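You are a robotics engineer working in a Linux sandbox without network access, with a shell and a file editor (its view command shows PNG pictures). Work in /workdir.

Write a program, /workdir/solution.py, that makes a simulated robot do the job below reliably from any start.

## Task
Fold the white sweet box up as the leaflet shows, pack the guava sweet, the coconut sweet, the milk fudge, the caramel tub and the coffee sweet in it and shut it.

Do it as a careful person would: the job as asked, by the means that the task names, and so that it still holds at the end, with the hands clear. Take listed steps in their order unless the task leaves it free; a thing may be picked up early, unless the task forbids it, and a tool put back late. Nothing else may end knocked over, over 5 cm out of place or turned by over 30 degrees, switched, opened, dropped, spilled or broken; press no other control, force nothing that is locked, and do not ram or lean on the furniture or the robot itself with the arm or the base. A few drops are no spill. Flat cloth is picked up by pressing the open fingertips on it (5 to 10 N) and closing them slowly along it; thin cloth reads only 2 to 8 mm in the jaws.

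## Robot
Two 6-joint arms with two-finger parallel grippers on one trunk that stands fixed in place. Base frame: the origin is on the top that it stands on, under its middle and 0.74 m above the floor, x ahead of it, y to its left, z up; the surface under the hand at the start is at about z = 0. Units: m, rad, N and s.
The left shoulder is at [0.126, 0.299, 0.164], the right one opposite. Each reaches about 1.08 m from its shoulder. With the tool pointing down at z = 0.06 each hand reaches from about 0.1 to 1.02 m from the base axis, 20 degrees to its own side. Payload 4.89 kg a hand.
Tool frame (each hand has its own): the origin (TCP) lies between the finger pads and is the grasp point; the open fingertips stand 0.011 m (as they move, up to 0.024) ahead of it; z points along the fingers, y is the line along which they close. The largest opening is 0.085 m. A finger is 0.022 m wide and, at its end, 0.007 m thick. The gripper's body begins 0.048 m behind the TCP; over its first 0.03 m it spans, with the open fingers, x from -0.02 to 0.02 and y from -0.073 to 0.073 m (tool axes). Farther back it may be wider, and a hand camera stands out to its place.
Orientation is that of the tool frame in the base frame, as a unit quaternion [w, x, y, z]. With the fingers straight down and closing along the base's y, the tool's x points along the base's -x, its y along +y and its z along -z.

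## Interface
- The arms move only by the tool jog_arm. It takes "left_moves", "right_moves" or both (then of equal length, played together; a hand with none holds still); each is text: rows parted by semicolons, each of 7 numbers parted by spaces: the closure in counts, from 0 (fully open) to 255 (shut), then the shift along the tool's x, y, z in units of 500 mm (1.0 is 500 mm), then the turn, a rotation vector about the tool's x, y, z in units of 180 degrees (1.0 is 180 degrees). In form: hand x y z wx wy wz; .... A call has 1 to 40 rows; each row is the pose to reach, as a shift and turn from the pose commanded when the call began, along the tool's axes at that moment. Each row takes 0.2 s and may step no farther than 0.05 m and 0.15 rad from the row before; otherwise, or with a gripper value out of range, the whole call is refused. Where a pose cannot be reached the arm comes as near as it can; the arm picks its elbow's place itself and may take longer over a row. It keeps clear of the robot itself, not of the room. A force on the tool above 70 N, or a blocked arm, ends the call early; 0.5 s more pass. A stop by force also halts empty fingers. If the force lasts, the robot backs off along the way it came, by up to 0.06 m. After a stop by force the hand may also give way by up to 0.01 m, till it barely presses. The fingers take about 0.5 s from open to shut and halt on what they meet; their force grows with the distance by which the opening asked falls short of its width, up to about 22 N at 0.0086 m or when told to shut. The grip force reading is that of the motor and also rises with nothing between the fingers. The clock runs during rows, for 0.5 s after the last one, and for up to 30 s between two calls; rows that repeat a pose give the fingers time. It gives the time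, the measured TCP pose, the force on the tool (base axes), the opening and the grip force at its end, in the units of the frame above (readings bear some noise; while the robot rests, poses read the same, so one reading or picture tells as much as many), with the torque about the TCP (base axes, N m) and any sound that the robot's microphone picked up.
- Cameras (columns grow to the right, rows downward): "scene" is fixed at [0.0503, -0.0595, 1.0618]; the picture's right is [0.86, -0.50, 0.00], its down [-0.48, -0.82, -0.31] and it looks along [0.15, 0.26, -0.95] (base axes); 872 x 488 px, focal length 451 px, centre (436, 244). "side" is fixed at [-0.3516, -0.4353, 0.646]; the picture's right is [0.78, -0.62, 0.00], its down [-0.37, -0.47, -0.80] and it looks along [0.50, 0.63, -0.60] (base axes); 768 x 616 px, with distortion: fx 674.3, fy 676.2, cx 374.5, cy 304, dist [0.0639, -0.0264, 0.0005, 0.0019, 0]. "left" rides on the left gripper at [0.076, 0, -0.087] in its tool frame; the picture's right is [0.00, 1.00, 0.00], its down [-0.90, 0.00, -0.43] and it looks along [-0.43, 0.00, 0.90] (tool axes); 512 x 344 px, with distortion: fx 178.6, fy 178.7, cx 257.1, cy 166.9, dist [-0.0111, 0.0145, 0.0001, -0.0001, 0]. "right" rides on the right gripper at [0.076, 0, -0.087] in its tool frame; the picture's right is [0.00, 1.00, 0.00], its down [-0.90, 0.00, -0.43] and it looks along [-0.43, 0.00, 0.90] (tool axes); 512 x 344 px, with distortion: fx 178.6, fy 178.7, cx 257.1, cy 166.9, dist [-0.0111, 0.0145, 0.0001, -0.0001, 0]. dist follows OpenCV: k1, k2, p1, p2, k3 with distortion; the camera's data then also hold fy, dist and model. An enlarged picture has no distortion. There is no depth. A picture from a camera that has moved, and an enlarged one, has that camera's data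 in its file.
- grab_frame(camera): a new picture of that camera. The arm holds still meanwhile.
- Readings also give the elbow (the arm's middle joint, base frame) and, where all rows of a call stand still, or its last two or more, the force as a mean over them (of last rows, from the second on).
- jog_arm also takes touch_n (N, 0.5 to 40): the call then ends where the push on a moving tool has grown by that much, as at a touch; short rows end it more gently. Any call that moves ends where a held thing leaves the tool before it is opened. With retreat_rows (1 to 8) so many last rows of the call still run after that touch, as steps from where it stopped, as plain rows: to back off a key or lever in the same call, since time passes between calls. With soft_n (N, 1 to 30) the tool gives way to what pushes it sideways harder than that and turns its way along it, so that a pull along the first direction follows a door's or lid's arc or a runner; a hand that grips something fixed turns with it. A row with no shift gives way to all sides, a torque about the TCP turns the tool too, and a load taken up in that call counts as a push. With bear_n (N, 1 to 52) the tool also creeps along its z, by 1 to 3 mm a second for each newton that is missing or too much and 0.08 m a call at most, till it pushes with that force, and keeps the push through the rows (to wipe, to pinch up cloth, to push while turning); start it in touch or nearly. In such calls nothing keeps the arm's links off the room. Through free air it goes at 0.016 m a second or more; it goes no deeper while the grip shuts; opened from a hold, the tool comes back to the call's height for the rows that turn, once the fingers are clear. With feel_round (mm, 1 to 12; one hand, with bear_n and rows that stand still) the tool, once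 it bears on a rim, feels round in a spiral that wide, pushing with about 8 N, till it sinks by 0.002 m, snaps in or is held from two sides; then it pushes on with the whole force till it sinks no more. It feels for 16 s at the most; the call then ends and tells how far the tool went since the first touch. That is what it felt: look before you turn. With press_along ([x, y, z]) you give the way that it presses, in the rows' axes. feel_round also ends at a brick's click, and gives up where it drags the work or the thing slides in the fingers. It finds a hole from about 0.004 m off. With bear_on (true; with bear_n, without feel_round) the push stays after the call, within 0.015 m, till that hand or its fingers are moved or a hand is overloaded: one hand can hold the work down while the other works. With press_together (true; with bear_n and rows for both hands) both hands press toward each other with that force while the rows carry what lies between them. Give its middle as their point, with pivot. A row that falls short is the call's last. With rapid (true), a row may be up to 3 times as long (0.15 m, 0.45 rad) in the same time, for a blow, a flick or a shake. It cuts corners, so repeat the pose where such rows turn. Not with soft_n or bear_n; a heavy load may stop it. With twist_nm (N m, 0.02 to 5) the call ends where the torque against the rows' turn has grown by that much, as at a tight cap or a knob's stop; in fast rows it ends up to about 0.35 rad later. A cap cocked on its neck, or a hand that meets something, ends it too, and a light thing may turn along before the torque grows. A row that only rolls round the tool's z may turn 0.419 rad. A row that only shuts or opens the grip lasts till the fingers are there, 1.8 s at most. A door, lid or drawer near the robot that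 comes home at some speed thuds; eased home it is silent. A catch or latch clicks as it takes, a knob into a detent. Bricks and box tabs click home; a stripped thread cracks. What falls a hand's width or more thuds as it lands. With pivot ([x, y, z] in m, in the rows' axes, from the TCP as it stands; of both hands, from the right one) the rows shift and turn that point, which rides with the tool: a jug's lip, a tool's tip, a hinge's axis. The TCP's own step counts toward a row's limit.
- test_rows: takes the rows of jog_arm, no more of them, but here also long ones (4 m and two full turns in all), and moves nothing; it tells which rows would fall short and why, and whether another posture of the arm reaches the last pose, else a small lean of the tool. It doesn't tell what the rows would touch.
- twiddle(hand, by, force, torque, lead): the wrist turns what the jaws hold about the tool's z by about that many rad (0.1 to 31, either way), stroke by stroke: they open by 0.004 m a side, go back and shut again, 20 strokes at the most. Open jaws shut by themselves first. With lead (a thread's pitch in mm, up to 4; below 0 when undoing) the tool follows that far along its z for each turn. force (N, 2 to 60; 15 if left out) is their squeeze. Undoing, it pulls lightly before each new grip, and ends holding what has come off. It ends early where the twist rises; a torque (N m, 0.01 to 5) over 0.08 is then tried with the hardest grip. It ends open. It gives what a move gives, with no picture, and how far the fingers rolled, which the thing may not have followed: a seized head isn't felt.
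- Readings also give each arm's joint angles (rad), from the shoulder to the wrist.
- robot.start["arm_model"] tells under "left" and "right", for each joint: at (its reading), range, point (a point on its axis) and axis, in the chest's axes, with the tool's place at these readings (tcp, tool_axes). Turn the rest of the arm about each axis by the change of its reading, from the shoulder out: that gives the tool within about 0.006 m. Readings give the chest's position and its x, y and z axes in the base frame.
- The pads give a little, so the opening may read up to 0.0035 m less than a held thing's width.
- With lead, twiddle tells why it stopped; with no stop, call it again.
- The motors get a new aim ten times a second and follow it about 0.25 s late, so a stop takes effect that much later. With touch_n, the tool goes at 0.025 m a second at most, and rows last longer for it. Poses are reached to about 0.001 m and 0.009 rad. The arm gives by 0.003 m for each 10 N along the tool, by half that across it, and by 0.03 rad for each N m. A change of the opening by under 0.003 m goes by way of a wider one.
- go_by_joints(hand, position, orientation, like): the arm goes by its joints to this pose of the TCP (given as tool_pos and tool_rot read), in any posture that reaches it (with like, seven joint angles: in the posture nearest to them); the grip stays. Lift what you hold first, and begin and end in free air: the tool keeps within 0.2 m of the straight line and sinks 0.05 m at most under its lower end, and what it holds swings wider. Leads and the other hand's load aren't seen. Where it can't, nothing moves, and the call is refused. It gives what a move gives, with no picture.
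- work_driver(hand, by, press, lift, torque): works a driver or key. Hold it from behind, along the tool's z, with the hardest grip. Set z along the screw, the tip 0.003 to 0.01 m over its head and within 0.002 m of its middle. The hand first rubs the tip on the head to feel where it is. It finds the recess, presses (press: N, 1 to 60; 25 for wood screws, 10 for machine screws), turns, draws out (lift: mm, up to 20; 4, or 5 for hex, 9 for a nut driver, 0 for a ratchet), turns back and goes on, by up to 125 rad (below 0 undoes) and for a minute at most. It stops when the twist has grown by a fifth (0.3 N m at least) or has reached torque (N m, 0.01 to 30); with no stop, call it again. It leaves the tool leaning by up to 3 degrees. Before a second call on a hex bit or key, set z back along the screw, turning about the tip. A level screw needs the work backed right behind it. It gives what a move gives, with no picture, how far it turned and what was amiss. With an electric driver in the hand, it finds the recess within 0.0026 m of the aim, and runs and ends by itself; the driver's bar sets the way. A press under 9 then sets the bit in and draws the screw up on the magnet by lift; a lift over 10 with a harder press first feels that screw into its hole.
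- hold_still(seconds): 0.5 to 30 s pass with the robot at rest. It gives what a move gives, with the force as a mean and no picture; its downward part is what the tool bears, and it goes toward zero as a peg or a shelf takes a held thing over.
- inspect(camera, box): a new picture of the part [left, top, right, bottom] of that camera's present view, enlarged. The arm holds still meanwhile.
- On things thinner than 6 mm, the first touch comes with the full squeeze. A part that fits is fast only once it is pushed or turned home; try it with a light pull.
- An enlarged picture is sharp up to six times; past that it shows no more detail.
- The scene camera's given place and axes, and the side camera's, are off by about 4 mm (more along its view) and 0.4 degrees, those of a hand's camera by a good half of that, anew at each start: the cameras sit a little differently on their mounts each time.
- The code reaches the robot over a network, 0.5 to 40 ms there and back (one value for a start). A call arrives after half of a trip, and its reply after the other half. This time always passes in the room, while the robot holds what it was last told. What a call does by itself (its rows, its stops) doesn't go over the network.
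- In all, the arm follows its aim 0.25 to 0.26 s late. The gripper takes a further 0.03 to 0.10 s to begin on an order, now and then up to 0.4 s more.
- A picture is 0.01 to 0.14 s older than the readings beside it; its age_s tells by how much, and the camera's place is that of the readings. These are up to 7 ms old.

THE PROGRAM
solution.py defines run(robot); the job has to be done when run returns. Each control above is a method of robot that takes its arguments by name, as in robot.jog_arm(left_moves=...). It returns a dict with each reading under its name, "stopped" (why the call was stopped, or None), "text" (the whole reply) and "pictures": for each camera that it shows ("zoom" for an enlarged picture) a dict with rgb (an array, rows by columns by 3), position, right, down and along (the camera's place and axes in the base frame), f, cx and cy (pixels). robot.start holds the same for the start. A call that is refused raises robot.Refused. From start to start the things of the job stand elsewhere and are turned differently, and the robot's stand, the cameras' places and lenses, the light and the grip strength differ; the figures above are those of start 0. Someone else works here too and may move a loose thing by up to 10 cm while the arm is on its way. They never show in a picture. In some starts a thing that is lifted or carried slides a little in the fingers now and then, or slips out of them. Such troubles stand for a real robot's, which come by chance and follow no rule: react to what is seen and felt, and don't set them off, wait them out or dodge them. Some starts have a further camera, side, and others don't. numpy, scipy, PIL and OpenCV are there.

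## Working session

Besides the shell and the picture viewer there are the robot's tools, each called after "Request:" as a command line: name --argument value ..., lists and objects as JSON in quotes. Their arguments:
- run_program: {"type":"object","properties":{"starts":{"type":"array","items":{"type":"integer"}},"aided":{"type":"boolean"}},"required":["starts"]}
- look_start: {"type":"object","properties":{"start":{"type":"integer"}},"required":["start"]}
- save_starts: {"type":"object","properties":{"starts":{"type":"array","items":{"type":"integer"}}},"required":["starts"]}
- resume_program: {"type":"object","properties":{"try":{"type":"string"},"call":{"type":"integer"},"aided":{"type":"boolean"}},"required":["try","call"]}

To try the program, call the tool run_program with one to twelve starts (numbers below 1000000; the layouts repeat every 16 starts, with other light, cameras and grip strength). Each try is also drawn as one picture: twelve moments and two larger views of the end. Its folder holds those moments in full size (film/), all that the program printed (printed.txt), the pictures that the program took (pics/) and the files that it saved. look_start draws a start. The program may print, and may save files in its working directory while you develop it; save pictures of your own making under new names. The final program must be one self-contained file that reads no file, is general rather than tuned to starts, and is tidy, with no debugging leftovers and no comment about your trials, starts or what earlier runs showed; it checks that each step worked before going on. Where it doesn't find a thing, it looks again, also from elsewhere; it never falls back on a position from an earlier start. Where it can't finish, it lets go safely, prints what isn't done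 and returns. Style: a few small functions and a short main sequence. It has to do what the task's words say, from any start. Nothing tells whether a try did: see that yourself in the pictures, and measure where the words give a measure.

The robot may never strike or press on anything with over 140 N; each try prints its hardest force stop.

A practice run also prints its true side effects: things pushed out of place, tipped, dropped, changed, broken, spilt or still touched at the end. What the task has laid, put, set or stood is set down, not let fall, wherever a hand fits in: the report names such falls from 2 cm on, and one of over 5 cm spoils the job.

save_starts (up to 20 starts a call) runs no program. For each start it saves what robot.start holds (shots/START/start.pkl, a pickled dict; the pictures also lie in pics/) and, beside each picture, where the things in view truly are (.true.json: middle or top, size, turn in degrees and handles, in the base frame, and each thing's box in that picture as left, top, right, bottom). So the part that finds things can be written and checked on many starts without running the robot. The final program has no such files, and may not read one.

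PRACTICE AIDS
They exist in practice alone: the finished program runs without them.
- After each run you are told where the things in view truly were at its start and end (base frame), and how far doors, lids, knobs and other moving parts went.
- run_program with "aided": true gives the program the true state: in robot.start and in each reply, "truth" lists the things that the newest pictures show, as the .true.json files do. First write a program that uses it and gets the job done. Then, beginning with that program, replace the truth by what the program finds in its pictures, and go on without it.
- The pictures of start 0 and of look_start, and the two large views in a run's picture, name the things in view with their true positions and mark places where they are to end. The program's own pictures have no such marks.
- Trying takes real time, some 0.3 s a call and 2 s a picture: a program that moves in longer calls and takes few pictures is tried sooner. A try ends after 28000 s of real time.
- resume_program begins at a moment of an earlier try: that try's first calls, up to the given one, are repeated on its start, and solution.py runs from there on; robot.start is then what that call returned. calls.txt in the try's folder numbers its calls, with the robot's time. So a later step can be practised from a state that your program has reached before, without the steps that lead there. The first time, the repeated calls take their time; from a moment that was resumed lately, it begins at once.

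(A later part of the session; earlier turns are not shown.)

```bash
cd /workdir; grep -ho '"stopped": "[^"]*"' runs/*/states.txt | sort | uniq -c; grep -h -o 'stopped in[^|]*' runs/*/log.txt | cut -c1-150 | sed -E 's/[0-9.]+/N/g' | sort | uniq -c | sort -rn | head; for r in 031 032; do cat runs/$r*/log.txt | sed -E 's/ +/ /g; s/\[ /[/g' | sed -E "s/(rbe|lbe|rfe|lfe|rs|ls)=(88|89|90|91|92|93);? ?//g" | cut -c1-190 | head -14; done; tail -1 runs/041*/states.txt | python3 -c "
import sys,json
r=json.loads(sys.stdin.read())
for t in r['truth']: print(t)" | cut -c1-260
```

```text
      1 "stopped": "stopped in row 1 (left hand): the force on the tool passed its limit at 70 N (the readings are from after the stop); the commanded pose is now the measured one"
      1 "stopped": "stopped in row 2 (left hand): the force on the tool passed its limit at 70 N (the readings are from after the stop); the commanded pose is now the measured one"
      1 "stopped": "stopped in row 2 (left hand): the force on the tool passed its limit at 80 N (the readings are from after the stop); the commanded pose is now the measured one"
      2 "stopped": "stopped in row 2 (right hand): the held thing left the tool; the commanded pose is now the measured one"
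      1 "stopped": "stopped in row 3 (left hand): the force on the tool passed its limit at 85 N (the readings are from after the stop); the commanded pose is now the measured one"
      3 "stopped": "stopped in row 3 (left hand): the held thing left the tool; the commanded pose is now the measured one"
      2 "stopped": "stopped in row 3 (right hand): the force on the tool passed its limit at 70 N (the readings are from after the stop); the commanded pose is now the measured one"
      1 "stopped": "stopped in row 3 (right hand): the force on the tool passed its limit at 85 N (the readings are from after the stop); the commanded pose is now the measured one"
      3 "stopped": "stopped in row 3 (right hand): the held thing left the tool; the commanded pose is now the measured one"
      1 "stopped": "stopped in row 4 (left hand): the force on the tool passed its limit at 70 N (the readings are from after the stop); the commanded pose is now the measured one"
      2 "stopped": "stopped in row 4 (left hand): the force on the tool passed its limit at 81 N (the readings are from after the stop); the commanded pose is now the measured one"
      1 "stopped": "stopped in row 4 (left hand): the force on the tool passed its limit at 83 N (the readings are from after the stop); the commanded pose is now the measured one"
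      2 "stopped": "stopped in row 4 (left hand): the force on the tool passed its limit at 87 N (the readings are from after the stop); the commanded pose is now the measured one"
      1 "stopped": "stopped in row 4 (left hand): the held thing left the tool; the commanded pose is now the measured one"
      1 "stopped": "stopped in row 4 (right hand): the force on the tool passed its limit at 86 N (the readings are from after the stop); the commanded pose is now the measured one"
      1 "stopped": "stopped in row 4 (right hand): the held thing left the tool; the commanded pose is now the measured one"
      1 "stopped": "stopped in row 7 (left hand): the force on the tool changed by as much as was asked; the commanded pose now lies on the row's line, as far along as the tool got"
      1 "stopped": "stopped in row 9 (left hand): the arm was blocked; the commanded pose is now the measured one"
      2 "stopped": "stopped in row 9 (left hand): the force on the tool changed by as much as was asked; the commanded pose now lies on the row's line, as far along as the tool got"
      1 "stopped": "stopped in row 9 (left hand): the force on the tool passed its limit at 70 N (the readings are from after the stop); the commanded pose is now the measured one"
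      1 "stopped": "stopped in row 9 (right hand): the held thing left the tool; the commanded pose is now the measured one"
      2 stopped in row N (left hand): the force on the tool passed its limit a 
      1 stopped in row N (right hand): the held thing left the tool; the commanded pose is now the measured one
      1 stopped in row N (right hand): the force on the tool changed by as muc 
restored /workdir/runs/030_start12/states.txt
[187.3] rim r: p=[0.1088 0.2033 0.0766] F=[0.1 0. 2.3] w=0.0 gf=29.5 heard: click, click || BOX [30, 204, 1] 90 t0; wt=81; iw=98; fw=90; 
 heard: click, click
[188.4] rim r: p=[0.1089 0.2031 0.0763] F=[-0.8 -1.6 8.1] w=0.0 gf=28.8 || BOX [30, 204, 1] 90 t0; wt=81; iw=98; fw=90; 
 
[189.6] rim r: p=[0.1089 0.2031 0.0762] F=[-0.8 -3.6 11.4] w=0.0 gf=28.5 || BOX [30, 204, 1] 90 t0; wt=81; iw=98; fw=90; 
 
[190.7] rim r: p=[0.1089 0.2031 0.0761] F=[0. -3.5 14.1] w=0.0 gf=28.7 || BOX [31, 204, 1] 90 t0; wt=82; iw=98; fw=90; 
 
[191.9] rim r: p=[0.1087 0.2037 0.0755] F=[-0.2 -6.7 18.2] w=0.0 gf=29.2 || BOX [31, 204, 1] 90 t0; wt=88; iw=91; fw=90; 
 
[192.6] up r: p=[0.1094 0.2054 0.1028] F=[0.7 0.1 -0.2] w=0.0 gf=30.3 || BOX [31, 204, 1] 90 t0; wt=88; iw=91; fw=89; 
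[195.7] front r: p=[0.1116 0.1564 0.0446] F=[0.5 0.7 0.4] w=0.0099 gf=39.0 || BOX [31, 204, 2] 90 t0; wt=88; iw=92; fw=90; 
[201.5] flap l: p=[-0.3018 0.2061 0.0028] F=[-0.3 -0.3 -0.7] w=0.0028 gf=33.8 || BOX [31, 204, 2] 90 t0; wt=88; iw=92; fw=90; 
restored /workdir/runs/031_start12/states.txt
[195.6] front r: p=[0.1116 0.157 0.0447] F=[-1.5 0. 0.6] w=0.0096 gf=39.0 || BOX [31, 204, 2] 90 t0; wt=88; iw=93; fw=90; 
[200.1] carried r: p=[0.1105 0.1479 0.0456] F=[0.8 -0.2 0.3] w=0.0096 gf=38.6 || BOX [30, 195, 2] 90 t0; wt=88; iw=93; fw=90; 
[202.4] flap l: p=[-0.3032 0.194 0.0025] F=[-0.1 1.1 -0.8] w=0.0027 gf=34.2 || BOX [30, 195, 2] 90 t0; wt=88; iw=93; fw=90; llw=1
[205.6] lid50 l: p=[-0.1723 0.1978 0.2194] F=[-0.6 -2. 0.9] w=0.0033 gf=33.5 || BOX [30, 196, 2] 89 t0; wt=88; iw=93; fw=90; l=16; llw=1
[207.9] lid90 l: p=[-0.0351 0.1945 0.2424] F=[-1.1 -0.6 3.2] w=0.0029 gf=33.5 || BOX [30, 196, 2] 90 t0; lf=-38; wt=88; iw=93; fw=90; l=13; llw=1
[214.0] back l: p=[-0.2186 0.1963 0.1885] F=[-0.6 -0.6 -1.3] w=0.0029 gf=33.5 || BOX [30, 196, 2] 90 t0; wt=88; iw=93; fw=90; l=4; llw=1
[215.4] free l: p=[-0.2426 0.1976 0.2171] F=[0.1 0.4 0.6] w=0.0854 gf=0.1 || BOX [30, 195, 2] 90 t0; wt=88; iw=93; fw=90; lf=-9; l=2; 
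[217.9] wing l: p=[-0.1825 0.3134 0.147 ] F=[0.2 0.4 -0.1] w=0.0029 gf=33.9 || BOX [30, 195, 2] 90 t0; wt=88; iw=93; fw=90; lf=-9; l=3
[221.1] roll60 l: p=[-0.1622 0.2983 0.1636] F=[-0.4 0.5 1.7] w=0.0033 gf=33.8 || BOX [30, 195, 2] 90 t0; wt=88; iw=93; fw=90; rlw=59; lf=-9; l=5
[223.4] roll100 l: p=[-0.1595 0.2777 0.1663] F=[-0.4 1.3 0.7] w=0.0033 gf=33.4 || BOX [30, 195, 2] 90 t0; wt=88; iw=93; fw=90; rlw=100; lf=-9; l=5; 
[225.0] roll120 l: p=[-0.1615 0.2686 0.1637] F=[-1.6 0.2 1.5] w=0.0033 gf=32.9 || BOX [30, 195, 2] 90 t0; wt=88; iw=93; fw=90; rlw=119; lf=-18; l=6; 
[226.1] roll130 l: p=[-0.1642 0.265 0.1623] F=[-2.2 1.8 2.2] w=0.0033 gf=34.1 || BOX [31, 196, 2] 89 t0; wt=88; iw=93; fw=90; rlw=128; lf=-31; l=5; 
[227.3] roll145 l: p=[-0.1694 0.2593 0.1582] F=[-1.8 1.5 2. ] w=0.0033 gf=33.7 || BOX [31, 196, 2] 89 t0; wt=88; iw=93; fw=90; rlw=143; lf=-58; l=3; 
{'name': 'white sweet box', 'centre': [0.107, 0.194, 0.002], 'size': [0.183, 0.168, 0.003], 'yaw': 90.0, 'tilt': 0, 'foot_top_z': [0.0, 0.003]}
{'name': 'guava sweet', 'centre': [0.133, 0.225, 0.012], 'size': [0.052, 0.036, 0.018], 'yaw': -89.0, 'tilt': 0, 'foot_top_z': [0.003, 0.021]}
{'name': 'white sweet box inside', 'top': [0.105, 0.194, 0.003], 'size': [0.156, 0.131], 'yaw': 90.0}
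{'name': 'coconut sweet', 'centre': [0.073, 0.249, 0.012], 'size': [0.048, 0.048, 0.017], 'yaw': -91.0, 'tilt': 0, 'foot_top_z': [0.003, 0.02]}
{'name': 'milk fudge', 'centre': [0.073, 0.195, 0.012], 'size': [0.044, 0.044, 0.017], 'yaw': -90.0, 'tilt': 0, 'foot_top_z': [0.003, 0.02]}
{'name': 'caramel tub', 'centre': [0.072, 0.14, 0.012], 'size': [0.048, 0.048, 0.018], 'yaw': -91.0, 'tilt': 0, 'foot_top_z': [0.003, 0.021]}
{'name': 'coffee sweet', 'centre': [0.134, 0.166, 0.012], 'size': [0.054, 0.034, 0.017], 'yaw': -90.0, 'tilt': 0, 'foot_top_z': [0.003, 0.02]}
{'name': 'white sweet box wall top', 'centre': [0.188, 0.195, 0.051], 'moves': 'turns', 'axis': [0.0, -1.0, 0.0], 'pivot': [0.192, 0.195, 0.051], 'now': 87.3, 'shut_open': [90.0, 0.0]}
{'name': 'white sweet box lid', 'centre': [0.1, 0.194, 0.049], 'moves': 'turns', 'axis': [0.0, 1.0, 0.0], 'pivot': [0.021, 0.194, 0.05], 'now': 93.7, 'shut_open': [90.0, 0.0]}
{'name': 'white sweet box lid flap', 'centre': [0.18, 0.195, 0.027], 'handles': [[0.18, 0.195, 0.014]], 'moves': 'turns', 'axis': [0.0, 1.0, 0.0], 'pivot': [0.179, 0.195, 0.047], 'now': 86.0, 'shut_open': [90.0, 0.0]}
{'name': 'white sweet box inner wall', 'centre': [0.184, 0.195, 0.027], 'handles': [[0.184, 0.195, 0.011]], 'moves': 'turns', 'axis': [0.0, -1.0, 0.0], 'pivot': [0.185, 0.195, 0.051], 'now': 91.9, 'shut_open': [90.0, 0.0]}
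{'name': 'white sweet box front wall', 'centre': [0.191, 0.195, 0.026], 'moves': 'turns', 'axis': [0.0, -1.0, 0.0], 'pivot': [0.191, 0.195, 0.002], 'now': 89.4, 'shut_open': [90.0, 0.0]}
{'name': 'white sweet box left front ear', 'centre': [0.188, 0.133, 0.026], 'handles': [[0.188, 0.155, 0.016]], 'moves': 'turns', 'axis': [0.0, 0.01, 1.0], 'pivot': [0.188, 0.103, 0.027], 'now': 89.6, 'shut_open': [90.0, 0.0]}
{'name': 'white sweet box back wall', 'centre': [0.022, 0.194, 0.026], 'moves': 'turns', 'axis': [0.0, 1.0, 0.0], 'pivot': [0.023, 0.194, 0.002], 'now': 87.5, 'shut_open': [90.0, 0.0]}
{'name': 'white sweet box right lid wing', 'centre': [0.103, 0.281, 0.03], 'handles': [[0.114, 0.281, 0.016]], 'moves': 'turns', 'axis': [-1.0, 0.0, 0.02], 'pivot': [0.1, 0.281, 0.049], 'now': 90.5, 'shut_open': [90.0, 0.0]}
{'name': 'white sweet box left lid wing', 'centre': [0.103, 0.107, 0.03], 'handles': [[0.114, 0.107, 0.016]], 'moves': 'turns', 'axis': [1.0, 0.0, -0.02], 'pivot': [0.1, 0.107, 0.049], 'now': 88.4, 'shut_open': [90.0, 0.0]}
```

```bash
cd /workdir; grep -h SHORT runs/*/log.txt | sed -E 's/[0-9.]+/N/g' | cut -c1-260 | sort | uniq -c | sort -rn | head; ls runs/041*/ runs/041*/pics; head -c 600 runs/041*/calls.txt; grep -h -i -E "short|reach" runs/*/calls.txt | cut -c1-300 | head -5; ls runs/*/pics | grep -i zoom | head -3
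```

```text
     48   SHORT right N 
     14   SHORT right N head pan, tilt: [N, N]
      3   SHORT right N right hand out of reach, approached as far as the arm can: row N (row N: the arm would meet the other arm; short by N m and N rad)
      3   SHORT left N left hand out of reach, approached as far as the arm can: row N (row N: the arm would meet the robot's body; short by N m and N rad)
      3   SHORT left N 
      1   SHORT left N stops so far: N, the hardest at N N
runs/041_start12/:
calls.txt
film
film.png
log.txt
pics
printed.txt
solution.py
states.txt

runs/041_start12/pics:
220_right.json
220_right.png
221_side.json
221_side.png
1 5.6 s jog_arm
2 8.7 s jog_arm
3 13.1 s jog_arm
4 15.1 s jog_arm
5 15.8 s jog_arm
6 18.6 s jog_arm
7 21.1 s jog_arm
8 22.3 s jog_arm
9 23.4 s jog_arm
10 24.6 s jog_arm
11 25.7 s jog_arm
12 27.3 s jog_arm
13 28.4 s jog_arm
14 30.8 s jog_arm
15 32.3 s jog_arm
16 34.5 s jog_arm
17 37.2 s jog_arm
18 47.8 s hold_still
19 49.7 s jog_arm
20 52.9 s jog_arm
21 56.1 s jog_arm
22 57.0 s jog_arm
23 59.2 s jog_arm
24 63.6 s jog_arm
25 65.9 s jog_arm
26 67.1 s jog_arm
27 68.6 s jog_arm
28 71.0 s jog_arm
29 72.5 s jog_arm
30 74.7 s jog_arm
31 77.5 s jog_arm
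32 81.6 s jog_arm
33 83.6 s jog_arm
34 84.3 s jog_001_zoom.png
```

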